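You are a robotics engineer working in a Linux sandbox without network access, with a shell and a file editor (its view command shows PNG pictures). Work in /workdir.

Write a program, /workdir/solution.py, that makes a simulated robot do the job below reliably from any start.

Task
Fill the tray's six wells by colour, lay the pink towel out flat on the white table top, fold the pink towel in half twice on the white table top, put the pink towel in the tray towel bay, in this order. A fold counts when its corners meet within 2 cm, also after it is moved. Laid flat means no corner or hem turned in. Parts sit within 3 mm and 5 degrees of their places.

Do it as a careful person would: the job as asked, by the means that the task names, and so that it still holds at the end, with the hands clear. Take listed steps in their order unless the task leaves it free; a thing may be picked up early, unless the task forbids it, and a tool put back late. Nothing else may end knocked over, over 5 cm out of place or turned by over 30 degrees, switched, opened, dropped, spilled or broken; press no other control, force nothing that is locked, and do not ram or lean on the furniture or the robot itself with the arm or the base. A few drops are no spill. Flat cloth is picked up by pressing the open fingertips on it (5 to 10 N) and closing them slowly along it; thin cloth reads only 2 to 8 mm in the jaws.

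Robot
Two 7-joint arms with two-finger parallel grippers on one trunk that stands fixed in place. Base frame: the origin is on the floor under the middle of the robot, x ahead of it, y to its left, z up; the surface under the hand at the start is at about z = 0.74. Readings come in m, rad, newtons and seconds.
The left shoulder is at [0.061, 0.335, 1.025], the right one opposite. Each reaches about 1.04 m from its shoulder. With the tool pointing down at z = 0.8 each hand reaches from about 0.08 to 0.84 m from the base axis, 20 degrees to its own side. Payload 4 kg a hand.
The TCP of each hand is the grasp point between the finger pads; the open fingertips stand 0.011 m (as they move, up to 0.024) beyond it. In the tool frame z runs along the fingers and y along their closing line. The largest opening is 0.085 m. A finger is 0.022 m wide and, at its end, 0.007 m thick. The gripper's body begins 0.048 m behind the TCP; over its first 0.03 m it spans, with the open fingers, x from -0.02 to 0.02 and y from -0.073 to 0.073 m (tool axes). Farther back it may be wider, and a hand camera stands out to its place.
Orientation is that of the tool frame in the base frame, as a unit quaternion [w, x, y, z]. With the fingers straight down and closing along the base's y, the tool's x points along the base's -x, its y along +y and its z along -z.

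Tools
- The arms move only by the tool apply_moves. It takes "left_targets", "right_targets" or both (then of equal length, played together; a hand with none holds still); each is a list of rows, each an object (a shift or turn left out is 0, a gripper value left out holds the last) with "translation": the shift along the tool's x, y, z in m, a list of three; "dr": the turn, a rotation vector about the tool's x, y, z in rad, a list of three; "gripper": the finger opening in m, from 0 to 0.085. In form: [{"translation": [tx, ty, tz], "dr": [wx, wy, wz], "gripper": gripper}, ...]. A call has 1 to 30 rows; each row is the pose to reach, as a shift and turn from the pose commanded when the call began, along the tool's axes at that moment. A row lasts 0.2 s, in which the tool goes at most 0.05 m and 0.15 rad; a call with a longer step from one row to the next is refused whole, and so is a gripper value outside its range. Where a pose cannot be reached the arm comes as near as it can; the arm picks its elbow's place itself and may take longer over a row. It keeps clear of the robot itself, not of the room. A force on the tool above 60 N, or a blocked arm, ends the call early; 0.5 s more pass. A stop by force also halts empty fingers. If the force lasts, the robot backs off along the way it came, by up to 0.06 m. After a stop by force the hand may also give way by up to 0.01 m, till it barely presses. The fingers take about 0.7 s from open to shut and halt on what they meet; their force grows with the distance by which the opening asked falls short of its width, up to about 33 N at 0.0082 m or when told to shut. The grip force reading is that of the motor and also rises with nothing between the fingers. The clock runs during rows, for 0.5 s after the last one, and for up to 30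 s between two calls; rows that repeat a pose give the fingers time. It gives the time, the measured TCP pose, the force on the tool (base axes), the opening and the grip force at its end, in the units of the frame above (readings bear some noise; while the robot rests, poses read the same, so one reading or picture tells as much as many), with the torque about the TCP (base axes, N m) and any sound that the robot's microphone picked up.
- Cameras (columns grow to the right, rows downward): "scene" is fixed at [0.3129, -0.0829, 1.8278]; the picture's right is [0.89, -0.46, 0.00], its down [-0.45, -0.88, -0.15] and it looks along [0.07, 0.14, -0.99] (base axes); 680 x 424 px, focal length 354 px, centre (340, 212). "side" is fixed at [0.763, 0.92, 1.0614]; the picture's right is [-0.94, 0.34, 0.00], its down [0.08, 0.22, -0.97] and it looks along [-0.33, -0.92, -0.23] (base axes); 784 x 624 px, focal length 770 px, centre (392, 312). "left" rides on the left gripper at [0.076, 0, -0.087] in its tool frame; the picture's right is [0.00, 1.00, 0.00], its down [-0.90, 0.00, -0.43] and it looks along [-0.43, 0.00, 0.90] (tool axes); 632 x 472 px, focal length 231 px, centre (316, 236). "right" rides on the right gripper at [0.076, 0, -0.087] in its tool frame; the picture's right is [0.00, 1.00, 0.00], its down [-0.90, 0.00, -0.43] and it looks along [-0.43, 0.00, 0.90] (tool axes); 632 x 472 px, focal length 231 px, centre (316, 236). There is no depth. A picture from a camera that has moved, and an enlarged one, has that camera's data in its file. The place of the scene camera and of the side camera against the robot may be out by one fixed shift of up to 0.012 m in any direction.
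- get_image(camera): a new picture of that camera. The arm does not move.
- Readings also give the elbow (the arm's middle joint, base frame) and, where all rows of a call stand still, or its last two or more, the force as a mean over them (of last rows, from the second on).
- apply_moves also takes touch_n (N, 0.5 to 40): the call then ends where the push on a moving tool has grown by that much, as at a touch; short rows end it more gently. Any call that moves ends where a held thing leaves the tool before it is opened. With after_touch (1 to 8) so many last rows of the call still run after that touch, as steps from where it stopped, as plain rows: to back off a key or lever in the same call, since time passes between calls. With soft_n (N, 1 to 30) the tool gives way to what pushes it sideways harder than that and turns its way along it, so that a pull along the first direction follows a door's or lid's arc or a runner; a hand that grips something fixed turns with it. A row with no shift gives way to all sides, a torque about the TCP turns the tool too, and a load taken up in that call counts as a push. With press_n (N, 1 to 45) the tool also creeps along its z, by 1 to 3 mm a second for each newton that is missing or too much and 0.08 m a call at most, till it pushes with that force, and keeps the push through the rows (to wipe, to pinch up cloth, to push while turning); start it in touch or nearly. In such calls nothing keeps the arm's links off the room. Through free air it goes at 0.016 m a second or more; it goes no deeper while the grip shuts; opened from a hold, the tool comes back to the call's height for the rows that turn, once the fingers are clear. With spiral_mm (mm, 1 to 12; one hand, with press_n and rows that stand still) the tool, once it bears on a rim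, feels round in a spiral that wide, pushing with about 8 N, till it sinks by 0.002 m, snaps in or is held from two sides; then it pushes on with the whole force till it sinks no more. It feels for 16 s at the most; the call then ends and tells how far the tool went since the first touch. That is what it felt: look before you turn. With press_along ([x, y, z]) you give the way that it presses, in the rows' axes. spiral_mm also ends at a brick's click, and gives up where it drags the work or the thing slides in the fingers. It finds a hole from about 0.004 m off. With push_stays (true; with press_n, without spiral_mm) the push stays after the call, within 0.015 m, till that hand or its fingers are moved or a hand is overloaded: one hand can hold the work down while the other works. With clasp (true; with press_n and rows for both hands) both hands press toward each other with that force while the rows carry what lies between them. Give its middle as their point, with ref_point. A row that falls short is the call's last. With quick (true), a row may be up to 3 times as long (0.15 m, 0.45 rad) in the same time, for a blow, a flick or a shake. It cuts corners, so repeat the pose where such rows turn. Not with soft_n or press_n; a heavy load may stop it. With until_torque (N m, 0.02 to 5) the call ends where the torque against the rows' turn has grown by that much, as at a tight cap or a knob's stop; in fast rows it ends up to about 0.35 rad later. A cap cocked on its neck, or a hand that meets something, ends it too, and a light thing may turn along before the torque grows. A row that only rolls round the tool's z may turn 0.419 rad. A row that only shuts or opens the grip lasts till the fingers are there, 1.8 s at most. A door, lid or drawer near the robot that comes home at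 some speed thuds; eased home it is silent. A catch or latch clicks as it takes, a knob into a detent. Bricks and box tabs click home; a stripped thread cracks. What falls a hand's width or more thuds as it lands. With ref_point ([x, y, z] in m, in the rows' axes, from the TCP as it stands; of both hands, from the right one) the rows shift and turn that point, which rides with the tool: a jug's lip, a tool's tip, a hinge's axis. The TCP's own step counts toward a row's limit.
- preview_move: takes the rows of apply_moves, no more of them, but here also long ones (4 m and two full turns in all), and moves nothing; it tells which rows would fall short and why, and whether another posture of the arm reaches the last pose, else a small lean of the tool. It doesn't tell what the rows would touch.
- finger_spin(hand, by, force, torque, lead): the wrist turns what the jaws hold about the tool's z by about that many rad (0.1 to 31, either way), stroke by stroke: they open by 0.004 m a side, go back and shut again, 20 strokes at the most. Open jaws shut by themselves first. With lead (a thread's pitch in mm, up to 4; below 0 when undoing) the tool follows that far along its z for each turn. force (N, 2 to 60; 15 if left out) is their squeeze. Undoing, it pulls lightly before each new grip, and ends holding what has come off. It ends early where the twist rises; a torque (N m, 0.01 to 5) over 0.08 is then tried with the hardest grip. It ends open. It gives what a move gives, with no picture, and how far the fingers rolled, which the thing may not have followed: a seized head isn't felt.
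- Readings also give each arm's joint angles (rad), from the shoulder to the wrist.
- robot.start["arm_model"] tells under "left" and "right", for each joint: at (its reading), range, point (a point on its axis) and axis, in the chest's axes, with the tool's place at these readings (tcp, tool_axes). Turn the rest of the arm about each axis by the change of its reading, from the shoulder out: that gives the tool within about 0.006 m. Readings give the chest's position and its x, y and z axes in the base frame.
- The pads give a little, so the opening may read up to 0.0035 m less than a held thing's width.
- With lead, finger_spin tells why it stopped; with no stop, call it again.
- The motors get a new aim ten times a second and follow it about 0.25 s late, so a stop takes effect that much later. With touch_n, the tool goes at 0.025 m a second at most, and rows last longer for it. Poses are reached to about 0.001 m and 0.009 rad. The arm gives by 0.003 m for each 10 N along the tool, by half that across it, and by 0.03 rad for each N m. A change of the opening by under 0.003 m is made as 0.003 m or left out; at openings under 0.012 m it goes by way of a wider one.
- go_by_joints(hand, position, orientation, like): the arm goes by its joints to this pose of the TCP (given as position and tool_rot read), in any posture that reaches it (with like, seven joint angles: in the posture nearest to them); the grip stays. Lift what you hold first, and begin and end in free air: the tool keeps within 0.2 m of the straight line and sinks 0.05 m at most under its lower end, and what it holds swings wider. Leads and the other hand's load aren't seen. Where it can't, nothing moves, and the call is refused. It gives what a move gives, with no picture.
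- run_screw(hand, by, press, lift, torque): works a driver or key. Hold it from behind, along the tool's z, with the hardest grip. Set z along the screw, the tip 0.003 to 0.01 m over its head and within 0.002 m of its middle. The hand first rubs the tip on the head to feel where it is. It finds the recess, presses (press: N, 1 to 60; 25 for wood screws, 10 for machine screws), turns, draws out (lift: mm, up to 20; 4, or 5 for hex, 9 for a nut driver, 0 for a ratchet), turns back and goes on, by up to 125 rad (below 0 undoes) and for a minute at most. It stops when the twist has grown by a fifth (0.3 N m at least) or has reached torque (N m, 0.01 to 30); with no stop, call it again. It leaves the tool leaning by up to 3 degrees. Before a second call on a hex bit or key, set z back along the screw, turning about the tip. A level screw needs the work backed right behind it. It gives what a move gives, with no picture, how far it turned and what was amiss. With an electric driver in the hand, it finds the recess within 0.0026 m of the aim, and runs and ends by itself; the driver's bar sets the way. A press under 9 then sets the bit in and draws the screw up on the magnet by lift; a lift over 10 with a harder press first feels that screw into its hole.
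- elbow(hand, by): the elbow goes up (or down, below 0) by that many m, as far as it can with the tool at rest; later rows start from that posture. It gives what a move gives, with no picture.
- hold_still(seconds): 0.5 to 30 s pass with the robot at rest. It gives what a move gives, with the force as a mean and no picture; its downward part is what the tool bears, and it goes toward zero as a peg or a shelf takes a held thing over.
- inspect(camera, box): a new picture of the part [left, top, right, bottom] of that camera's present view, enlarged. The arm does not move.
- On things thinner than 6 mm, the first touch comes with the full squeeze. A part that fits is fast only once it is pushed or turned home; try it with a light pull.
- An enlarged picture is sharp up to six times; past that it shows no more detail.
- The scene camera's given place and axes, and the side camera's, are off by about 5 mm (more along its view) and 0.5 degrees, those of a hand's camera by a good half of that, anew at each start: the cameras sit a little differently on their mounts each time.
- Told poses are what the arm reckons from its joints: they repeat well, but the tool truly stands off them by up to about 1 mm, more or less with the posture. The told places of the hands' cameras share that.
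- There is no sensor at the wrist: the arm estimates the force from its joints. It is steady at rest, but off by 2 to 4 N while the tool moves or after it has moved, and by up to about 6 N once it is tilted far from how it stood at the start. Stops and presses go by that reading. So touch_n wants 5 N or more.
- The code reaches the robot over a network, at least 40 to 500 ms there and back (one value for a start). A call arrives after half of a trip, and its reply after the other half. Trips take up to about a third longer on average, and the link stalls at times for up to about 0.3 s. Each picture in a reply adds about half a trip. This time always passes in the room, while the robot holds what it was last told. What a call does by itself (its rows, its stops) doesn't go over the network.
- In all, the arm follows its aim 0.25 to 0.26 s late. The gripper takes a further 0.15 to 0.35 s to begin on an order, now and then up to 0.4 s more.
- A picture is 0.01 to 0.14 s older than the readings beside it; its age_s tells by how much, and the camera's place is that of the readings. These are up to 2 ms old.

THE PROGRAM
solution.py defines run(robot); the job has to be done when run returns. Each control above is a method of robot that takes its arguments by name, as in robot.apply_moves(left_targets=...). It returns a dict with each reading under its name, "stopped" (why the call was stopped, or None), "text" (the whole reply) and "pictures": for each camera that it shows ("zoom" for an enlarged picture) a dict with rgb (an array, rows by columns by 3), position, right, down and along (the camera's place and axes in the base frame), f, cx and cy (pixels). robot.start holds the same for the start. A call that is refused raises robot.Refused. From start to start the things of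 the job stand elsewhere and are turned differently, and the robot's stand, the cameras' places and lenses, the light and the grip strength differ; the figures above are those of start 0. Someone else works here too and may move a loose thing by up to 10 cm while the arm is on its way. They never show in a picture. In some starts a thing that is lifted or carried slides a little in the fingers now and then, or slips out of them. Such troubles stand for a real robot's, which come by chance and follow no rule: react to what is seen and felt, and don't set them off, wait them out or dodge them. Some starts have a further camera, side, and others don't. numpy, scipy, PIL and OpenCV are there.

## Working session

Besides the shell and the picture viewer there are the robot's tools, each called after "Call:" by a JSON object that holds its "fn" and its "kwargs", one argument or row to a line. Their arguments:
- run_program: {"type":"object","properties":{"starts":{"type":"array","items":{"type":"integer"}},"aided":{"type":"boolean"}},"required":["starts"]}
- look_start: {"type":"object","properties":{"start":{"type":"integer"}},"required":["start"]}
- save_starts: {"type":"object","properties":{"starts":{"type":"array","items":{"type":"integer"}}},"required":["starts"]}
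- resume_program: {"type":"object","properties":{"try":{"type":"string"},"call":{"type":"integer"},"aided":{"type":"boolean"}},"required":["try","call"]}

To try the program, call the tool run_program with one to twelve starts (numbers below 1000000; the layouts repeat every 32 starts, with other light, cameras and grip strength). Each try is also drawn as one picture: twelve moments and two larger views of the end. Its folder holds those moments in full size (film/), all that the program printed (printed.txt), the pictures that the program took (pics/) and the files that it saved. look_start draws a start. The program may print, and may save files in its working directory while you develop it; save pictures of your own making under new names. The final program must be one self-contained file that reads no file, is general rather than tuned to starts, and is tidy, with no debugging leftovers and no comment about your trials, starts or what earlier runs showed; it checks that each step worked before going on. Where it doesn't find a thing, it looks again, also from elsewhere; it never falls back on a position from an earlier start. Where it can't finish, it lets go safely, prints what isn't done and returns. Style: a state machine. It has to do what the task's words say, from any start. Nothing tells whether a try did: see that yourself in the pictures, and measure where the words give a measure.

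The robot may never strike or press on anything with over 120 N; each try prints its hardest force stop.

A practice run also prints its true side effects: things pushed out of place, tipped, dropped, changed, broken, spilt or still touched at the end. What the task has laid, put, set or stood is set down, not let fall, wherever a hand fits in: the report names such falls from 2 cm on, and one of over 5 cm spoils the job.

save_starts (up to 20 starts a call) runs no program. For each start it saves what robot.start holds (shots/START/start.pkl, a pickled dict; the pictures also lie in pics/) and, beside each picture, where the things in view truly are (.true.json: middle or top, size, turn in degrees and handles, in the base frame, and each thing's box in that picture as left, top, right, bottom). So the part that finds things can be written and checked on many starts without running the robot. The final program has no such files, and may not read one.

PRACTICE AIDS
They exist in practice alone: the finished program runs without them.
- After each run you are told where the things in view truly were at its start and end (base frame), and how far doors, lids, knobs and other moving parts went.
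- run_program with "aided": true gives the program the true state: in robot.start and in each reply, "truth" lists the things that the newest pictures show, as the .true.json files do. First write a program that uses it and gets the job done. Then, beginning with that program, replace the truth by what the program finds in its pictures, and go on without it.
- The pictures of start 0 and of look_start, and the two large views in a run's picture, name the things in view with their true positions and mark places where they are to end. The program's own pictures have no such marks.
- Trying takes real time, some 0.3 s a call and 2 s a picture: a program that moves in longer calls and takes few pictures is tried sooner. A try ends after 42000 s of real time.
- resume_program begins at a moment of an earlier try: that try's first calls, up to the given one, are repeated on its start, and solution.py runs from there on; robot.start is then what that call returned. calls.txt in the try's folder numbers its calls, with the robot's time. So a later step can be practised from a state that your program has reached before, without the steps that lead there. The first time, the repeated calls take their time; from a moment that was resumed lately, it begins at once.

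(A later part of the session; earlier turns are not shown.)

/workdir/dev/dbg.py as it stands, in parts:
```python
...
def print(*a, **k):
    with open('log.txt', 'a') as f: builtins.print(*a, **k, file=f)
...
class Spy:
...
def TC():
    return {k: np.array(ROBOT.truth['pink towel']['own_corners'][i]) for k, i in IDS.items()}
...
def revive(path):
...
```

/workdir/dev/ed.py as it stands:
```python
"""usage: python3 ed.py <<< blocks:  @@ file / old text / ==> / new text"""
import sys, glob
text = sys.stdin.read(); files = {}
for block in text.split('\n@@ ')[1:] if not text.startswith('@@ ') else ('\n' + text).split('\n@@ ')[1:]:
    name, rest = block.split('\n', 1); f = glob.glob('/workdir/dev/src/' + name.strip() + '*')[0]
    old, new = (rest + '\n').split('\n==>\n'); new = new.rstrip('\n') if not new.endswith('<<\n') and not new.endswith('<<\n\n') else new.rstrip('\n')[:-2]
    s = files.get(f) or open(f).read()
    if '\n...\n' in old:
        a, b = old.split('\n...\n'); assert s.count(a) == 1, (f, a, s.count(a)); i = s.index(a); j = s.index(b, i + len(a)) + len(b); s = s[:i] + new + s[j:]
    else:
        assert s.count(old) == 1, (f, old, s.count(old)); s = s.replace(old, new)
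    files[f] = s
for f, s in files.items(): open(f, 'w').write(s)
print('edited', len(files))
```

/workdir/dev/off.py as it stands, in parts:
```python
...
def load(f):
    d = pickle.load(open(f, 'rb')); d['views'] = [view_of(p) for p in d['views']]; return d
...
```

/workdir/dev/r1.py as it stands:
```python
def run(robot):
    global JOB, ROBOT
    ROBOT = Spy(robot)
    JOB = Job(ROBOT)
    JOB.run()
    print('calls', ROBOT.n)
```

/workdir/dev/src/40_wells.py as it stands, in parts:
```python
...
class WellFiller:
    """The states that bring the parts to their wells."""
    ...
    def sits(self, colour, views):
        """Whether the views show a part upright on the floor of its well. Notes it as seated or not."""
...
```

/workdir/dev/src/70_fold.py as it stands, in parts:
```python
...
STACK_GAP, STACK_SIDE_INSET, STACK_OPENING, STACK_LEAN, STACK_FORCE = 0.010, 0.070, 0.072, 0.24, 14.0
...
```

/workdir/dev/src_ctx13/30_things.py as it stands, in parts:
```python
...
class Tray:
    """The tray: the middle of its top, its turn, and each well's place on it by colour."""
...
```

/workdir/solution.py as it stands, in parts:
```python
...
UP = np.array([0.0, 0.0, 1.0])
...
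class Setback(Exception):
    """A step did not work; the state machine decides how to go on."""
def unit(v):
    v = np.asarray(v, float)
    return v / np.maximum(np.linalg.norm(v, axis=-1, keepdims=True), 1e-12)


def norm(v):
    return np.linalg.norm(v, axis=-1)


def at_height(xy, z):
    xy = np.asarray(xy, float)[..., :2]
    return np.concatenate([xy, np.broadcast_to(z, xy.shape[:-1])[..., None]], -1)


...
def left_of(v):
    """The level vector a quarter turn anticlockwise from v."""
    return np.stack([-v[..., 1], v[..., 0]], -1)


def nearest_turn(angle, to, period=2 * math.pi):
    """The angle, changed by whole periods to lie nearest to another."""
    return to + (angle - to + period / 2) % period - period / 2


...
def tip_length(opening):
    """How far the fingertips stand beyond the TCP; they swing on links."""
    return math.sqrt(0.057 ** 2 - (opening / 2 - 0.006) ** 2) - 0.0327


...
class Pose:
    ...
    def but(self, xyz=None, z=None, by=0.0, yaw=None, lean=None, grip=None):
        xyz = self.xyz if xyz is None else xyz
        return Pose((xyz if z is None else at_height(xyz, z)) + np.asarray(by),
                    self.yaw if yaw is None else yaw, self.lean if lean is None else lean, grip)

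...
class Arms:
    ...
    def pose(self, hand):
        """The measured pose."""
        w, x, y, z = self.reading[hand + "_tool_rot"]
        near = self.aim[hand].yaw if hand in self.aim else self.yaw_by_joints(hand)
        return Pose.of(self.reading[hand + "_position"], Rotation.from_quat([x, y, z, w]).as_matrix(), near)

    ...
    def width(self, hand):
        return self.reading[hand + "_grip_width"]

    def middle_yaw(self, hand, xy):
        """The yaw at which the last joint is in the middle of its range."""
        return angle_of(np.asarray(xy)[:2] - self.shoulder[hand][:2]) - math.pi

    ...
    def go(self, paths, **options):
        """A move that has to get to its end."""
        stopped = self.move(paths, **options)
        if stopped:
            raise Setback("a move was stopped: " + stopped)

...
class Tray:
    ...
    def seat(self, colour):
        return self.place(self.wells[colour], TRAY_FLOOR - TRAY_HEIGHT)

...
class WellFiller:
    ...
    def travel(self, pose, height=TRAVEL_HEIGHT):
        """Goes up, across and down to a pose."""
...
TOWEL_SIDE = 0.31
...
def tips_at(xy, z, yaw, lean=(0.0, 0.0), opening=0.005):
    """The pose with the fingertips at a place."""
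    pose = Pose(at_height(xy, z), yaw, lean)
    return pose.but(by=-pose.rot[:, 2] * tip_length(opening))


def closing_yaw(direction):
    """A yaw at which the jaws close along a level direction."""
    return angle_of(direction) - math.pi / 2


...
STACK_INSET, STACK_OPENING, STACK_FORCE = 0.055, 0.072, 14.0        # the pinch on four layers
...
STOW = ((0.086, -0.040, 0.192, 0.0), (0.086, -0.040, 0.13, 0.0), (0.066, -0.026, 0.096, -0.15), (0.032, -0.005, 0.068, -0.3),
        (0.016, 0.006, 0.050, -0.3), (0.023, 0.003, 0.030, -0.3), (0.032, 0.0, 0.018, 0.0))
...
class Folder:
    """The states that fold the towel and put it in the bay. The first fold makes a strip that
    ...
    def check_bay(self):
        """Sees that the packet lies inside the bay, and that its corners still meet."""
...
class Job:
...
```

```bash
cd /workdir/dev; python3 ed.py <<'EOF'
@@ 45
        self.part = None
        self.chance = np.random.default_rng(0)

    def search(self):
==>
        self.part = None
        self.straightenings = 0
        self.chance = np.random.default_rng(0)

    def search(self):
EOF
python3 build.py dbg.py r1.py; cat > t32.py <<'EOF'
from off import *
import time, re
out=[]
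sol.note=lambda *a: out.append(a)
for f in sorted(glob.glob('../runs/'+sys.argv[1]+'/k*_wells.pkl')):
    d=load(f); w=WellFiller(None,None); w.tray=Tray(**d['tray']); w.seated=dict(d['seated'])
    t=d['truth'].get('purple face roller'); t0=time.time(); out.clear()
    ok=w.sits('purple',d['views'])
    print(f[8:-10], 'true', t and t['tilt'], ok, 'leaning' if w.leaning else '', 'share %.2f'%out[0][2], out[0][3].round(1), 'tilt %.1f'%out[0][4], '%.0fs'%(time.time()-t0), flush=True)
EOF
cat build.py | head -30; timeout 550 python3 t32.py '078_start[67][0468]'
```

```text
edited 1
import glob,sys,ast
src=''.join(open(f).read() for f in sorted(glob.glob('/workdir/dev/src/*.py')))
open('/workdir/dev/sol.py','w').write(src)
DEBUG={'note','terr','keep','stash','peek','tell','ident','hook'}
def strip(src):
    lines=src.split('\n'); drop=set()
    for n in ast.walk(ast.parse(src)):
        if isinstance(n,(ast.Expr,ast.Assign)) and isinstance(n.value,ast.Call) and isinstance(n.value.func,ast.Name) and n.value.func.id in DEBUG:
            drop|=set(range(n.lineno-1,n.end_lineno))
    out='\n'.join(l for i,l in enumerate(lines) if i not in drop).replace('hook2(gap)','gap')
    ast.parse(out)
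    for n in ast.walk(ast.parse(out)):
        if isinstance(n,ast.Name) and n.id in DEBUG|{'hook2'}: print('LEFT',n.id,n.lineno)
    return out
open('/workdir/dev/final.py','w').write(strip(src))
if sys.argv[1:]==['final']:
    open('/workdir/solution.py','w').write(strip(src))
elif len(sys.argv)>1:
    open('/workdir/solution.py','w').write(src+''.join('\n\n'+open('/workdir/dev/'+a).read() for a in sys.argv[1:]))
078_start68/k04 true 0 True  share 0.64 [0.  0.2 0.1] tilt 0.8 4s
078_start68/k132 true 6 False leaning share 0.59 [ 0.5 -1.1  0.3] tilt 5.0 4s
078_start68/k134 true 0 True  share 0.61 [ 0.  -0.4  0.1] tilt 0.3 4s
078_start68/k184 true 5 False leaning share 0.63 [ 0.8 -0.9  0.4] tilt 4.5 4s
078_start68/k185 true 5 False leaning share 0.67 [ 0.6 -1.2  0.4] tilt 4.7 4s
078_start68/k186 true 5 False leaning share 0.60 [ 0.6 -0.9  0.4] tilt 4.4 4s
078_start68/k187 true 5 False leaning share 0.63 [ 0.5 -1.2  0.4] tilt 4.9 4s
078_start68/k189 true 6 False leaning share 0.61 [ 0.1 -0.8  0.5] tilt 4.8 4s
078_start68/k277 true 6 False leaning share 0.62 [ 0.7 -0.9  0.8] tilt 4.7 4s
078_start70/k01 true 0 True  share 0.67 [-0.   0.2  0.1] tilt 1.2 4s
078_start70/k19 true 0 True  share 0.72 [-0.6  0.4 -0. ] tilt 1.1 4s
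078_start74/k04 true 0 True  share 0.53 [0.1 0.2 0.8] tilt 0.4 4s
078_start74/k139 true 6 False leaning share 0.68 [ 1.3 -0.2  0.5] tilt 4.9 4s
078_start74/k144 true 6 False leaning share 0.62 [-0.7 -0.3  0.5] tilt 6.2 4s
078_start74/k176 true 6 False leaning share 0.62 [-0.2 -0.2  0.8] tilt 6.1 4s
078_start76/k02 true 0 True  share 0.65 [ 0.8 -0.2  0.8] tilt 1.0 4s
078_start76/k184 true 6 False leaning share 0.64 [ 0.3 -1.   1.3] tilt 6.6 4s
078_start76/k185 true 6 False leaning share 0.65 [ 0.4 -0.5  0.9] tilt 6.4 4s
078_start76/k21 true 5 False leaning share 0.62 [-0.1 -0.9  1. ] tilt 5.3 4s
078_start76/k23 true 6 False leaning share 0.57 [ 0.5 -0.9  0.2] tilt 4.3 4s
078_start76/k24 true 6 False leaning share 0.64 [ 1.5 -0.3  0.5] tilt 5.9 4s
078_start78/k01 true 0 True  share 0.50 [ 0.3 -0.3  0.5] tilt 0.6 4s
078_start78/k172 true 6 False leaning share 0.66 [ 1.1 -0.7  1.2] tilt 5.4 4s
078_start78/k174 true 6 False leaning share 0.63 [ 1.5 -0.2  1.7] tilt 6.1 4s
078_start78/k177 true 6 False leaning share 0.61 [ 0.1 -0.9  1. ] tilt 5.1 4s
078_start78/k194 true 6 False leaning share 0.58 [ 1.  -0.6  1.2] tilt 5.5 4s
```

```bash
cd /workdir/dev; cat > e57.py <<'EOF'
def run(robot):
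    global JOB, ROBOT
    ROBOT = Spy(robot); JOB = Job(ROBOT); revive('/workdir/runs/078_start70/k16_corner.pkl')
    JOB.folder.stack = JOB.folder.stack[:2]
    JOB.cloth.towel_at = JOB.folder.stack.mean(0) + [-0.075, 0.075]
    JOB.run("check second fold")
    arms, wells = JOB.arms, JOB.wells
    for d in ([0.0, 1.0], [-0.9, -0.4]):
        d = np.array(d); seat = wells.tray.seat('purple'); reach = 0.009 if abs(d[1]) > 0.9 else 0.012
        p = lambda s: tips_at(seat[:2] + s * d, seat[2] + 0.098, nearest_turn(closing_yaw(d), arms.middle_yaw('left', seat), math.pi))
        wells.travel(p(-0.045).but(by=UP * 0.04, grip=0.0)); arms.go({'left': [p(-0.045), p(-0.003 - 0.004 * (reach > 0.01))]}, speed=0.05); arms.go({'left': [p(-0.03), p(-0.03).but(by=UP * 0.06)]})
        ROBOT.get_image(camera='scene'); print('PUSHED', ROBOT.truth['purple face roller']['tilt'])
        JOB.run("check all"); ROBOT.get_image(camera='scene'); print('AFTER', ROBOT.truth['purple face roller']['tilt'])
EOF
python3 build.py dbg.py e57.py; cd ..; python3 -c "import solution"; python3 dev/undef.py solution.py | grep -v "unused local"
```

```text
unused globals ['USE_TRUTH', 'run', 'time', 'under_look']
unused methods []
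unread attrs set()
```

Call:
{"fn": "resume_program", "kwargs": {
  "try": "078_start70",
  "call": 313,
  "aided": true
}}

```text
start 70: the program ran to its end; ended at 1796 s after 675 calls; force stops 0; side effects: none; picture: runs/095_start70/film.png
truly, at the start (base frame, m): green mask cup middle [0.497, 0.355, 0.763], turned -88.0 degrees; orange scrub pot middle [0.496, 0.273, 0.765], turned -115.0 degrees; blue toner flask middle [0.565, 0.095, 0.783], turned -26.0 degrees; black charcoal tub middle [0.632, -0.067, 0.766], turned 56.0 degrees; red balm stick middle [0.593, 0.023, 0.771], turned 32.0 degrees; purple face roller middle [0.766, 0.399, 0.796], turned -25.0 degrees; pink towel middle [0.757, 0.215, 0.758], its own corners [[0.773, 0.225, 0.743], [0.871, 0.178, 0.744], [0.646, 0.14, 0.743], [0.733, 0.34, 0.744]], 37% lying open; white table top top [0.558, -0.256, 0.74], turned 90.0 degrees; tray towel bay top [0.34, 0.225, 0.745], turned 90.0 degrees; facial tray middle [0.34, 0.269, 0.752], turned -90.0 degrees; roller holder middle [0.598, 0.394, 0.753], turned -90.0 degrees
truly, at the end (base frame, m): green mask cup middle [0.402, 0.375, 0.768], turned -87.0 degrees; orange scrub pot middle [0.34, 0.393, 0.77], turned -68.0 degrees; blue toner flask middle [0.299, 0.35, 0.788], turned -24.0 degrees; black charcoal tub middle [0.243, 0.365, 0.771], turned 10.0 degrees; red balm stick middle [0.279, 0.398, 0.776], turned 93.0 degrees; purple face roller middle [0.351, 0.346, 0.801], turned -2.0 degrees; pink towel middle [0.339, 0.22, 0.757], its own corners [[0.41, 0.145, 0.753], [0.418, 0.141, 0.762], [0.416, 0.154, 0.768], [0.418, 0.155, 0.748]], 26% lying open; white table top top [0.558, -0.256, 0.74], turned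 90.0 degrees; tray towel bay top [0.331, 0.225, 0.745], turned 91.0 degrees; folded grey t-shirt middle [0.412, -0.79, 0.769], turned -89.0 degrees; folded grey t-shirt middle [0.429, -0.785, 0.749], turned -91.0 degrees; facial tray middle [0.33, 0.269, 0.752], turned -89.0 degrees; roller holder middle [0.598, 0.394, 0.753], turned -90.0 degrees
```

```bash
cd /workdir/runs; d=$(ls -d [0-9]*_start* | sort | tail -1); grep -v "KEEP\|sits [gorb]" $d/log.txt | cut -c1-170
```

```text
[ 559.2] == check second fold None
[ 570.3] packet? [167.8865 159.201  154.4501 153.1003] 8.3745 0.1201 [0.1844 0.     0.     0.    ]
   HOOK right 3.0 true-guess [-8.8 -1.1] z 0.761 found-true [array([-0.2, -0.3]), array([ 3.8, -0.7]), array([3. , 5.3]), array([14.6, -1.1])]
[ 581.1] packet corners [[-6.0, 3.0], [6.0, -3.0], [-9.0, -1.0], [-5.0, -2.0], [-6.0, 4.0], [6.0, -2.0]] EST 14.9465
[ 581.1] == stow None
[ 602.6] outermost -9.4652 -6.6982
[ 619.4] pinched {'right': 0.0192} {'right': np.float64(0.5)}
   TELL pinched3 32 Tr 587 -242 13 Tl 601 -218 50 Bl 591 -191 63 Br 599 -234 11 | 360 560 w40.4 535 -205 w19.2
   TELL carried 34 Tr 408 213 165 Tl 421 225 214 Bl 413 236 228 Br 416 219 167 | 360 560 w40.4 352 231 w12.8
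   TELL held3 36 Tr 401 155 29 Tl 417 183 69 Bl 401 209 86 Br 409 158 25 | 360 559 w40.4 352 188 w12.4
   TELL stowed 39 Tr 415 127 15 Tl 423 148 19 Bl 421 151 25 Br 422 143 8 | 360 559 w40.4 352 178 w85.2
[ 633.0] == check bay None
[ 655.7] in bay [85.3011 98.442 ] [ 2.7724 -3.5953]
[ 655.7] packet? [177.4376 163.7212 156.3178 150.8276] 8.831 1.973 [0.3239 0.1203 0.     0.    ]
[ 659.9] unwind left [-1.887, -0.291, -1.766, 2.166, -0.471, 1.059, 0.382]
   HOOK right 3.8333333333333335 true-guess [-21.5  11.5] z 0.765 found-true [array([2.9, 1.9]), array([-1.5,  1.9]), array([23.7, -6.9])]
[ 670.2] packet corners [[-6.0, 3.0], [6.0, -3.0], [-12.0, 3.0], [-16.0, 3.0], [9.0, -6.0]] EST 26.6923
check bay: the towel's corners no longer meet
[ 670.2] == find room None
[ 670.2] == look at towel None
[ 683.7] relief [0.3474 0.2189] area 0.0277 corners 0
[ 683.7] == take out None
[ 698.7] pinched {'left': 0.0108} {'left': np.float64(-0.9)}
[ 701.3] == put down None
[ 708.8] == look at towel None
[ 722.1] relief [ 0.4058 -0.0799] area 0.0272 corners 0
[ 722.1] == spread by one None
[ 722.1] one right [ 0.4944 -0.0714  0.7689] [-0.  0.] False
[ 738.8] pinched {'right': 0.0032} {'right': np.float64(0.4)}
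[ 755.1] == look at towel None
[ 769.5] relief [ 0.4824 -0.1056] area 0.0375 corners 0
[ 769.5] flat? [126.1907 297.205   77.5515 313.9894] 49.5555 30.0898 [-0.1704 -0.0825 -0.165  -0.7308] 0.858 0.116
[ 769.5] == spread by one None
[ 769.5] one right [ 0.5183 -0.0097  0.7714] [0. 0.] False
[ 786.3] pinched {'right': 0.004} {'right': np.float64(1.1)}
[ 798.6] == look at towel None
[ 811.8] relief [ 0.4691 -0.0867] area 0.044 corners 1
[ 811.8] flat? [ 56.403  387.4422  70.8229 328.3142] 83.1681 2.9627 [-0.9216 -0.2228 -0.1033 -0.945 ] 0.6775 0.3475
[ 811.8] == spread by two None
[ 811.8] two {'left': (array([0.3443, 0.0425, 0.7686]), -1.81, array([0., 0.])), 'right': (array([ 0.3776, -0.1101,  0.7682]), -4.3, array([-0.0686,  0.1555]))} [1. 0.] F
[ 824.9] pinched {'left': 0.0036, 'right': 0.004} {'left': np.float64(-0.5), 'right': np.float64(-0.1)}
[ 837.2] == look at towel None
[ 850.4] relief [ 0.4823 -0.0394] area 0.0712 corners 2
[ 850.4] flat? [221.1026 311.4216 215.7848 311.7431] 10.0153 11.5799 [-0.2014 -0.2425 -0.1656 -0.5243] 0.2256 0.5796
[ 850.4] == spread by two None
[ 850.4] two {'left': (array([0.3305, 0.0573, 0.7682]), -3.01, array([0.1685, 0.0222])), 'right': (array([0.6193, 0.0637, 0.7686]), -3.16, array([ 0., -0.]))} [-1. -0.] T
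[ 865.5] pinched {'left': 0.0044, 'right': 0.0044} {'left': np.float64(0.9), 'right': np.float64(-0.4)}
[ 878.9] == look at towel None
[ 892.0] relief [ 0.5025 -0.0827] area 0.0999 corners 2
[ 892.0] flat? [312.1946 308.288  314.6372 311.6836] 4.9265 0.7993 [-0.1727 -0.2242 -0.1541 -0.1725] 0.0001 0.9011
[ 892.0] == set cameras None
   HOOK left 1 true-guess [  -3.5 -310.5] z 0.745 found-true [array([  5.5, 309.3])]
   VISION MISS
   HOOK left 1 true-guess [  -3.5 -310.5] z 0.745 found-true [array([  5.5, 309.7])]
   VISION MISS
[ 915.0] right camera [ 0.4    -0.0042]
[ 922.4] == first fold None
[ 941.9] pinched {'left': 0.0064, 'right': 0.0044} {'left': np.float64(-1.0), 'right': np.float64(0.9)}
[ 952.9] == check first fold None
[ 966.9] strip? [317.6587 156.9275 318.1769 157.0616] 5.0602 1.5545 [np.float64(1.0), np.float64(0.01516643274608794), np.float64(0.0), np.float64(0.0)]
[ 966.9] == compare corners None
   HOOK left 2 true-guess [-0.  -1.6] z 0.747 found-true [array([1.6, 0.4])]
   HOOK right 2 true-guess [-1.6 -0.4] z 0.747 found-true [array([ 1.2, -0. ])]
[ 974.9] == match corners None
[ 987.6] pinched {'left': 0.0036, 'right': 0.004} {'left': np.float64(-0.6), 'right': np.float64(-0.4)}
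   TELL pinched1 228 Tr 585 -235 16 Tl 585 72 6 Bl 599 66 3 Br 597 -242 2 | 583 57 w3.6 585 -227 w4.0
   HOOK left 1 true-guess [-2.7  7.6] z 0.743 found-true [array([1.9, 0. ])]
   HOOK right 1 true-guess [-3.2 11. ] z 0.743 found-true [array([ 1.2, -1. ])]
[ 999.3] laying {'left': array([0.6089, 0.0676]), 'right': array([ 0.5954, -0.2509])}
   TELL held1 238 Tr 565 -244 34 Tl 579 66 23 Bl 600 74 3 Br 605 -240 3 | 579 51 w3.2 565 -236 w3.2
[1003.7] == compare corners None
   HOOK left 2 true-guess [ 2.4 -2.8] z 0.746 found-true [array([ 2. , -0.4])]
   HOOK right 2 true-guess [-7.8  8.7] z 0.75 found-true [array([0.2, 0.1])]
[1006.7] pairs [[14.053   5.5298]
 [ 2.053   0.0702]]
[1006.7] == match corners None
[1019.4] pinched {'left': 0.004, 'right': 0.0032} {'left': np.float64(-1.0), 'right': np.float64(0.7)}
   TELL pinched1 253 Tr 601 -239 17 Tl 602 67 4 Bl 620 67 3 Br 618 -239 3 | 602 54 w4.0 600 -228 w3.2
   HOOK left 1 true-guess [1.8 9.4] z 0.743 found-true [array([ 1.4, -0.2])]
   HOOK right 1 true-guess [-4.1  8. ] z 0.743 found-true [array([1.3, 0. ])]
[1032.1] laying {'left': array([0.6283, 0.0664]), 'right': array([ 0.6083, -0.2482])}
   TELL held1 263 Tr 578 -244 35 Tl 598 64 21 Bl 620 74 3 Br 617 -240 3 | 597 51 w4.0 578 -232 w2.8
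[1035.9] == compare corners None
   HOOK left 2 true-guess [-0.4 -3.3] z 0.747 found-true [array([2. , 0.1])]
   HOOK right 2 true-guess [-3.3  6.6] z 0.751 found-true [array([ 0.1, -0.6])]
[1039.1] pairs [[ 9.652   5.4304]
 [ 4.852  -2.6304]]
[1039.1] == second fold None
[1057.5] pinched {'right': 0.0084} {'right': np.float64(-0.1)}
   TELL pinched2 280 Tr 623 -223 11 Tl 628 56 10 Bl 618 67 3 Br 626 -218 3 | 361 561 w40.4 573 34 w8.4
[1060.3] displacement right [8. 2.] 0.0017 0.9949
   TELL top2 284 Tr 623 -223 11 Tl 624 -49 90 Bl 614 -49 64 Br 626 -218 3 | 361 561 w40.4 568 -66 w8.4
   TELL held2 286 Tr 623 -223 11 Tl 630 -139 44 Bl 623 -120 28 Br 626 -218 3 | 361 561 w40.4 576 -174 w7.6
   TELL open2 289 Tr 623 -223 11 Tl 640 -158 33 Bl 627 -124 26 Br 626 -218 3 | 361 561 w40.4 574 -204 w29.6
[1070.1] == stroke None
   TELL end2 293 Tr 624 -223 9 Tl 630 -226 18 Bl 624 -216 24 Br 626 -218 3 | 361 560 w40.4 587 -208 w0.0
   TELL end2 296 Tr 624 -223 9 Tl 630 -226 18 Bl 624 -216 24 Br 626 -218 3 | 361 561 w40.4 514 -206 w0.0
[1086.7] == check second fold None
[1101.1] packet? [168.4594 158.6193 154.5399 160.6219] 4.8308 0.0 [0.0984 0.     0.     0.    ]
   HOOK right 3.0 true-guess [-4.7 -0.2] z 0.764 found-true [array([-0.7, -0.8]), array([9.7, 5.6])]
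[1112.7] packet corners [[-2.0, 1.0], [2.0, -1.0], [-5.0, -1.0], [5.0, 5.0]] EST 12.2115
[1112.7] == stow None
[1134.7] outermost -12.0236 -5.1
[1152.3] pinched {'right': 0.02} {'right': np.float64(-0.1)}
   TELL pinched3 328 Tr 612 -233 28 Tl 625 -225 48 Bl 620 -204 57 Br 617 -233 3 | 359 560 w40.4 558 -200 w20.0
   TELL carried 330 Tr 411 214 173 Tl 425 211 182 Bl 421 223 208 Br 399 216 147 | 360 560 w40.4 354 232 w12.8
   TELL held3 332 Tr 407 158 40 Tl 422 158 51 Bl 420 183 69 Br 408 161 10 | 360 560 w40.4 353 189 w12.0
   TELL stowed 335 Tr 417 144 13 Tl 424 140 22 Bl 423 152 28 Br 425 153 8 | 360 560 w40.4 353 178 w84.8
[1166.7] == check bay None
[1176.3] unwind right [1.567, -0.475, 2.046, 1.464, 0.429, 1.436, 0.475]
[1193.4] in bay [83.7602 87.8948] [ 2.7293 -0.8269]
[1193.4] packet? [172.4516 156.3835 158.4618 158.5202] 5.5717 0.5514 [0.4101 0.0115 0.     0.    ]
[1197.6] unwind left [-1.906, -0.302, -1.747, 2.166, -0.476, 1.073, 0.429]
   HOOK right 3.8333333333333335 true-guess [-10.    2.3] z 0.768 found-true [array([-1.8, -0.5]), array([11.8,  1.5])]
[1207.4] packet corners [[-2.0, 1.0], [2.0, -1.0], [-7.0, 1.0], [7.0, 3.0]] EST 13.7463
[1207.4] == check all None
[1228.4] sits purple 0.7097 [-0.6441  0.6929  0.046 ] 1.3113
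PUSHED 6
[1246.6] == check all purple
[1264.9] sits purple 0.6648 [ 0.7832 -0.4247  0.3242] 5.5017
check all: the purple part does not sit in its well
[1264.9] == search purple
[1299.5] sits purple 0.6333 [ 0.4882 -0.9991  0.1689] 5.4168
[1299.5] == straighten purple
[1327.8] == search purple
[1355.3] sits purple 0.6538 [ 0.5864 -0.7813  0.2217] 1.1923
[1355.3] == choose purple
[1355.3] == check wells purple
[1376.8] sits purple 0.6524 [ 0.007  -0.5209  0.2866] 1.1534
[1376.8] == check bay purple
[1399.2] in bay [83.7498 89.7935] [ 1.7866 -2.79  ]
[1399.2] packet? [171.9122 156.5315 158.5939 158.9265] 5.6081 0.3548 [0.3397 0.0119 0.     0.    ]
   HOOK right 3.8333333333333335 true-guess [-11.    1.7] z 0.768 found-true [array([-1.2, -0.3]), array([12.4,  1.7])]
[1408.4] packet corners [[-2.0, 1.0], [2.0, -1.0], [-7.0, 1.0], [7.0, 3.0]] EST 13.7463
[1408.4] == check all purple
[1429.4] sits purple 0.6935 [ 0.1619 -0.2614 -0.0104] 1.1543
AFTER 0
PUSHED 5
[1450.7] == check all purple
[1470.2] sits purple 0.6485 [ 0.7284 -0.5926  0.4619] 5.9098
check all: the purple part does not sit in its well
[1470.2] == search purple
[1503.2] sits purple 0.503 [1.0299 0.2954 0.4005] 5.3157
[1503.2] == straighten purple
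[1531.8] == search purple
[1560.5] sits purple 0.581 [-0.0609 -0.6433  0.0777] 0.2742
[1560.5] == choose purple
[1560.5] == check wells purple
[1582.1] sits purple 0.6763 [ 0.2427 -0.5117 -0.0186] 0.8433
[1582.1] == check bay purple
[1616.3] in bay [84.6336 89.8055] [ 2.7976 -3.1474]
[1616.3] packet? [171.9787 156.7947 157.0808 159.2436] 6.2253 1.0508 [0.4144 0.0115 0.     0.    ]
[1620.5] unwind left [-1.028, 0.426, -1.511, 2.192, 0.344, 0.956, -0.682]
   HOOK right 3.8333333333333335 true-guess [-11.    2.1] z 0.768 found-true [array([-1.2, -0.3]), array([12.4,  2.1])]
[1631.9] packet corners [[-2.0, 1.0], [2.0, -1.0], [-7.0, 1.0], [7.0, 3.0]] EST 13.8101
[1631.9] == check all purple
check all: the blue part does not sit in its well
[1653.0] == search blue
[1682.2] == choose blue
[1682.2] == check wells blue
[1711.7] sits purple 0.6776 [ 1.0439 -0.8655  0.1936] 0.8705
[1711.7] == check bay purple
[1747.0] in bay [84.0629 90.763 ] [ 2.3581 -3.3639]
[1747.0] packet? [172.3034 156.3553 157.0126 158.7342] 5.7166 0.4683 [0.4825 0.017  0.     0.    ]
[1751.2] unwind left [-1.948, -0.202, -1.869, 2.189, -0.377, 1.007, 0.3]
   HOOK right 3.8333333333333335 true-guess [-10.8   1.8] z 0.768 found-true [array([-1.4,  0. ]), array([12.2,  2. ])]
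[1763.3] packet corners [[-2.0, 1.0], [2.0, -1.0], [-7.0, 1.0], [7.0, 3.0]] EST 13.7463
[1763.3] == check all purple
[1785.0] sits purple 0.6685 [ 0.2644 -0.0423 -0.1082] 0.9716
AFTER 0
```

```bash
cd /workdir/runs; grep "sits blue" 095_start70/log.txt | cut -c1-100 | tail -6; python3 - <<'EOF'
import pickle,glob,re,numpy as np
last=None
for f in sorted(glob.glob('095_start70/k*.pkl'),key=lambda f:int(re.search(r'/k(\d+)_',f)[1])):
    d=pickle.load(open(f,'rb')); t=d['truth'].get('facial tray')
    if t and (last is None or np.abs(np.array(t['centre'])-last).max()>0.0005): print(f,d['call'],t['centre']); last=np.array(t['centre'])
EOF
grep -n "KEEP.*wells" 095_start70/log.txt | awk '{printf "%s:%s ", $3, $6}'
```

```text
[1470.2] sits blue 0.5542 [-0.1678 -0.2769 -0.5604] 0.4624
[1582.1] sits blue 0.663 [-0.2691 -0.5548 -1.6979] 0.2828
[1653.0] sits blue 0.2632 [ 0.2008 -0.4331  0.8706] 1.301
[1682.2] sits blue 0.6064 [-0.0775 -0.5147 -0.4476] 0.4772
[1711.7] sits blue 0.6129 [-0.0487 -0.4079 -0.7275] 0.5234
[1785.0] sits blue 0.701 [-0.3109  0.3995 -0.8423] 0.2136
095_start70/k01_relief.pkl 12 [0.34, 0.269, 0.752]
095_start70/k29_wells.pkl 390 [0.342, 0.274, 0.752]
095_start70/k34_wells.pkl 499 [0.33, 0.269, 0.752]
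28:371 29:390 30:446 33:479 34:499 35:555 38:596 39:631 42:672 
```

```bash
cd /workdir/dev; cat > e58.py <<'EOF'
import types
TIME_LIMIT = 2300
def hook2(gap): return 0.0 if gap < 0.024 else gap
NOMINAL = dict(STACK_GAP=0.010, STACK_OPENING=0.072, STACK_LEAN=0.24, STACK_FORCE=14.0, STOW=STOW)
PATHS = [STOW, STOW[:5] + ((0.060, 0.028, 0.7), (0.046, 0.012, 0.3)), STOW[:5] + ((0.060, 0.032, 0.85), (0.050, 0.020, 0.7))]
REC = {}
_tell = tell
def tell(tag):
    _tell(tag)
    if tag in ('pinched3', 'carried', 'held3', 'stowed', 'before'):
        a = JOB.arms.pose('right'); w = JOB.arms.width('right'); t = ROBOT.truth['pink towel']
        REC[tag] = dict(c=TC(), tip=a.xyz + a.rot[:, 2] * tip_length(w), w=w, box=np.array(t['corners']), top=t['top_z'], open=t['lies_open'], gf=JOB.arms.reading['right_grasp_force'])
def true_gap():
    c = np.array(list(TC().values()))[:, :2]; return norm(c[:, None] - c).max()
def record(f, variant):
    with open('transfers.pkl', 'ab') as o: pickle.dump(dict(REC, variant=variant), o)
_stow = Folder.stow
DONE = [0]
def stow(f):
    global TRAY_FLOOR, TIME_LIMIT
    G = globals(); rng = np.random.default_rng(int(JOB.arms.reading['time'] * 1000))
    ROBOT.get_image(camera='scene')
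    centre = np.array(list(TC().values()))[:, :2].mean(0) + TOWEL_SIDE / 4 * (f.to_left - f.to_far)
    rot = np.array([at_height(f.to_far, 0.0), at_height(f.to_left, 0.0), UP]).T
    fake = types.SimpleNamespace(rot=rot, place=lambda xy: at_height(centre, 0.74))
    def from_truth():
        c = TC(); f.stack = np.array([c[k][:2] for k in ('Br', 'Tr', 'Bl', 'Tl')])
        box = np.array(ROBOT.truth['pink towel']['corners'])[:, :2]
        f.cloth.latest.outline = np.vstack([np.linspace(box[k], box[k - 1], 40) for k in range(4)])
        d = unit(np.roll(box, 1, 0) - box); f.to_left = d[(d @ f.to_left).argmax()]; f.to_far = -left_of(f.to_left)
    first = True
    while DONE[0] < 9:
        DONE[0] += 1
        v = dict(NOMINAL); path = 0
        if not first:
            from_truth(); path = int(rng.integers(3))
            v = dict(STACK_GAP=rng.choice([0.005, 0.011]), STACK_OPENING=rng.choice([0.066, 0.072, 0.078]), STACK_LEAN=rng.choice([0.19, 0.25, 0.32]), STACK_FORCE=rng.choice([9.0, 14.0, 19.0]), STOW=PATHS[path])
        G.update(v); REC.clear(); tell('before'); REC['to_left'] = f.to_left
        floor, TRAY_FLOOR, f.sight_tray = TRAY_FLOOR, 0.0, lambda: fake
        try: _stow(f)
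        finally:
            TRAY_FLOOR = floor; del f.sight_tray; G.update(NOMINAL); REC['along'] = f.to_left
            record(f, dict(v, STOW=path, first=first, bay=False))
        first = False
        if true_gap() > 0.027:
            f.cloth.towel_at = centre
            raise Setback('spoiled')
    from_truth(); REC.clear(); tell('before'); REC['to_left'] = f.to_left; REC['tray'] = JOB.wells.tray.top
    try: _stow(f)
    finally: REC['along'] = f.to_left; record(f, dict(NOMINAL, STOW=0, first=False, bay=True))
    with contextlib.suppress(Setback): f.check_bay()
    return "check all"
Folder.stow = stow
def run(robot):
    global JOB, ROBOT
    ROBOT = Spy(robot)
    JOB = Job(ROBOT)
    JOB.run()
EOF
python3 build.py dbg.py e58.py; cd ..; python3 -c "import solution"; python3 dev/undef.py solution.py | grep -v "unused local"
cat > dev/e58t.py <<'EOF'
def run(robot):
    global JOB, ROBOT
    ROBOT = Spy(robot); JOB = Job(ROBOT); revive('/workdir/runs/078_start70/k16_corner.pkl')
    JOB.folder.stack = JOB.folder.stack[:2]; DONE[0] = 7
    JOB.cloth.towel_at = JOB.folder.stack.mean(0) + [-0.075, 0.075]
    globals()['TIME_LIMIT'] = 800
    JOB.run("check second fold")
EOF
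cd dev; python3 build.py dbg.py e58.py e58t.py; cd ..; python3 -c "import solution"
```

```text
unused globals ['USE_TRUTH', 'revive', 'run', 'time', 'under_look']
unused methods []
unread attrs set()
```

Call:
{"fn": "resume_program", "kwargs": {
  "try": "078_start70",
  "call": 313,
  "aided": true
}}

```text
start 70: the program ran to its end; ended at 830 s after 140 calls; force stops 0; side effects: none; picture: runs/096_start70/film.png
truly, at the start (base frame, m): green mask cup middle [0.497, 0.355, 0.763], turned -88.0 degrees; orange scrub pot middle [0.496, 0.273, 0.765], turned -115.0 degrees; blue toner flask middle [0.565, 0.095, 0.783], turned -26.0 degrees; black charcoal tub middle [0.632, -0.067, 0.766], turned 56.0 degrees; red balm stick middle [0.593, 0.023, 0.771], turned 32.0 degrees; purple face roller middle [0.766, 0.399, 0.796], turned -25.0 degrees; pink towel middle [0.757, 0.215, 0.758], its own corners [[0.773, 0.225, 0.743], [0.871, 0.178, 0.744], [0.646, 0.14, 0.743], [0.733, 0.34, 0.744]], 37% lying open; white table top top [0.558, -0.256, 0.74], turned 90.0 degrees; tray towel bay top [0.34, 0.225, 0.745], turned 90.0 degrees; facial tray middle [0.34, 0.269, 0.752], turned -90.0 degrees; roller holder middle [0.598, 0.394, 0.753], turned -90.0 degrees
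truly, at the end (base frame, m): green mask cup middle [0.415, 0.374, 0.768], turned -88.0 degrees; orange scrub pot middle [0.353, 0.393, 0.77], turned -69.0 degrees; blue toner flask middle [0.311, 0.351, 0.788], turned -26.0 degrees; black charcoal tub middle [0.255, 0.367, 0.771], turned 9.0 degrees; red balm stick middle [0.292, 0.4, 0.776], turned 92.0 degrees; purple face roller middle [0.361, 0.345, 0.801], turned 0.0 degrees; pink towel middle [0.504, -0.085, 0.743], its own corners [[0.659, -0.242, 0.749], [0.663, 0.069, 0.743], [0.347, 0.072, 0.75], [0.347, -0.245, 0.743]], 100% lying open; white table top top [0.558, -0.256, 0.74], turned 90.0 degrees; tray towel bay top [0.34, 0.225, 0.745], turned 90.0 degrees; folded grey t-shirt middle [0.412, -0.79, 0.769], turned -89.0 degrees; folded grey t-shirt middle [0.429, -0.785, 0.749], turned -91.0 degrees; facial tray middle [0.34, 0.269, 0.752], turned -90.0 degrees; roller holder middle [0.598, 0.394, 0.753], turned -90.0 degrees
```

```bash
cd /workdir/runs; d=$(ls -d [0-9]*_start* | sort | tail -1); grep "==\|TELL before\|TELL stowed\|spoiled\|in bay" $d/log.txt | cut -c1-110 | head -24; cat $d/printed.txt | tail -5
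```

```text
[ 559.2] == check second fold None
[ 582.1] == stow None
   TELL before 19 Tr 600 -233 13 Tl 607 -220 15 Bl 601 -218 21 Br 606 -221 4 | 362 560 w40.4 601 -154 w40.0
   TELL stowed 32 Tr 594 -240 11 Tl 603 -221 14 Bl 602 -216 20 Br 602 -226 3 | 360 560 w40.4 533 -189 w85.2
   TELL before 33 Tr 594 -240 11 Tl 603 -221 14 Bl 602 -216 20 Br 602 -226 3 | 360 560 w40.4 533 -189 w85.2
   TELL stowed 46 Tr 591 -223 10 Tl 603 -211 16 Bl 600 -213 25 Br 577 -231 3 | 361 560 w40.4 534 -192 w84.8
stow: spoiled
[ 640.4] == put down None
[ 640.4] == look at towel None
[ 653.2] == spread by one None
[ 686.4] == look at towel None
[ 698.6] == spread by one None
[ 741.7] == look at towel None
[ 754.3] == spread by two None
[ 782.0] == look at towel None
[ 794.4] == spread by two None
```

```bash
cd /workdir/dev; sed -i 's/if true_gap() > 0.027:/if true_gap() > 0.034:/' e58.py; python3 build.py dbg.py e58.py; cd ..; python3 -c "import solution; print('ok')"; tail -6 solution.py
```

```text
ok
Folder.stow = stow
def run(robot):
    global JOB, ROBOT
    ROBOT = Spy(robot)
    JOB = Job(ROBOT)
    JOB.run()
```

```bash
cd /workdir && python3 -c "import solution; print('ok')" && python3 dev/undef.py solution.py; wc solution.py; ls runs | tail -5; cat dev/e58.py
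```

```text
ok
unused local chest __init__
unused local goal _tracks
unused local outward facing
unused local yaw facing
unused local extra facing
unused local radius cap
unused local around ring
unused local middle __init__
unused local first __init__
unused local feet survey
unused local table_z map_clutter
unused local way headroom
unused local spins sits
unused local points _heights
unused local middle turning
unused local half turning
unused local far path
unused local ends path
unused local z by_one
unused local start by_one
unused local away take_out
unused local shift put_down
unused local span match_corners
unused local middle match_corners
unused local along match_corners
unused local up genexpr
unused local lane stroke
unused local r tell
unused local c from_truth
unused globals ['USE_TRUTH', 'revive', 'run', 'time', 'under_look']
unused methods []
unread attrs set()
  2799  16817 146017 solution.py
092_start70
093_start70
094_start70
095_start70
096_start70
import types
TIME_LIMIT = 2300
def hook2(gap): return 0.0 if gap < 0.024 else gap
NOMINAL = dict(STACK_GAP=0.010, STACK_OPENING=0.072, STACK_LEAN=0.24, STACK_FORCE=14.0, STOW=STOW)
PATHS = [STOW, STOW[:5] + ((0.060, 0.028, 0.7), (0.046, 0.012, 0.3)), STOW[:5] + ((0.060, 0.032, 0.85), (0.050, 0.020, 0.7))]
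REC = {}
_tell = tell
def tell(tag):
    _tell(tag)
    if tag in ('pinched3', 'carried', 'held3', 'stowed', 'before'):
        a = JOB.arms.pose('right'); w = JOB.arms.width('right'); t = ROBOT.truth['pink towel']
        REC[tag] = dict(c=TC(), tip=a.xyz + a.rot[:, 2] * tip_length(w), w=w, box=np.array(t['corners']), top=t['top_z'], open=t['lies_open'], gf=JOB.arms.reading['right_grasp_force'])
def true_gap():
    c = np.array(list(TC().values()))[:, :2]; return norm(c[:, None] - c).max()
def record(f, variant):
    with open('transfers.pkl', 'ab') as o: pickle.dump(dict(REC, variant=variant), o)
_stow = Folder.stow
DONE = [0]
def stow(f):
    global TRAY_FLOOR, TIME_LIMIT
    G = globals(); rng = np.random.default_rng(int(JOB.arms.reading['time'] * 1000))
    ROBOT.get_image(camera='scene')
    centre = np.array(list(TC().values()))[:, :2].mean(0) + TOWEL_SIDE / 4 * (f.to_left - f.to_far)
    rot = np.array([at_height(f.to_far, 0.0), at_height(f.to_left, 0.0), UP]).T
    fake = types.SimpleNamespace(rot=rot, place=lambda xy: at_height(centre, 0.74))
    def from_truth():
        c = TC(); f.stack = np.array([c[k][:2] for k in ('Br', 'Tr', 'Bl', 'Tl')])
        box = np.array(ROBOT.truth['pink towel']['corners'])[:, :2]
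        f.cloth.latest.outline = np.vstack([np.linspace(box[k], box[k - 1], 40) for k in range(4)])
        d = unit(np.roll(box, 1, 0) - box); f.to_left = d[(d @ f.to_left).argmax()]; f.to_far = -left_of(f.to_left)
    first = True
    while DONE[0] < 9:
        DONE[0] += 1
        v = dict(NOMINAL); path = 0
        if not first:
            from_truth(); path = int(rng.integers(3))
            v = dict(STACK_GAP=rng.choice([0.005, 0.011]), STACK_OPENING=rng.choice([0.066, 0.072, 0.078]), STACK_LEAN=rng.choice([0.19, 0.25, 0.32]), STACK_FORCE=rng.choice([9.0, 14.0, 19.0]), STOW=PATHS[path])
        G.update(v); REC.clear(); tell('before'); REC['to_left'] = f.to_left
        floor, TRAY_FLOOR, f.sight_tray = TRAY_FLOOR, 0.0, lambda: fake
        try: _stow(f)
        finally:
            TRAY_FLOOR = floor; del f.sight_tray; G.update(NOMINAL); REC['along'] = f.to_left
            record(f, dict(v, STOW=path, first=first, bay=False))
        first = False
        if true_gap() > 0.034:
            f.cloth.towel_at = centre
            raise Setback('spoiled')
    from_truth(); REC.clear(); tell('before'); REC['to_left'] = f.to_left; REC['tray'] = JOB.wells.tray.top
    try: _stow(f)
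    finally: REC['along'] = f.to_left; record(f, dict(NOMINAL, STOW=0, first=False, bay=True))
    with contextlib.suppress(Setback): f.check_bay()
    return "check all"
Folder.stow = stow
def run(robot):
    global JOB, ROBOT
    ROBOT = Spy(robot)
    JOB = Job(ROBOT)
    JOB.run()
```

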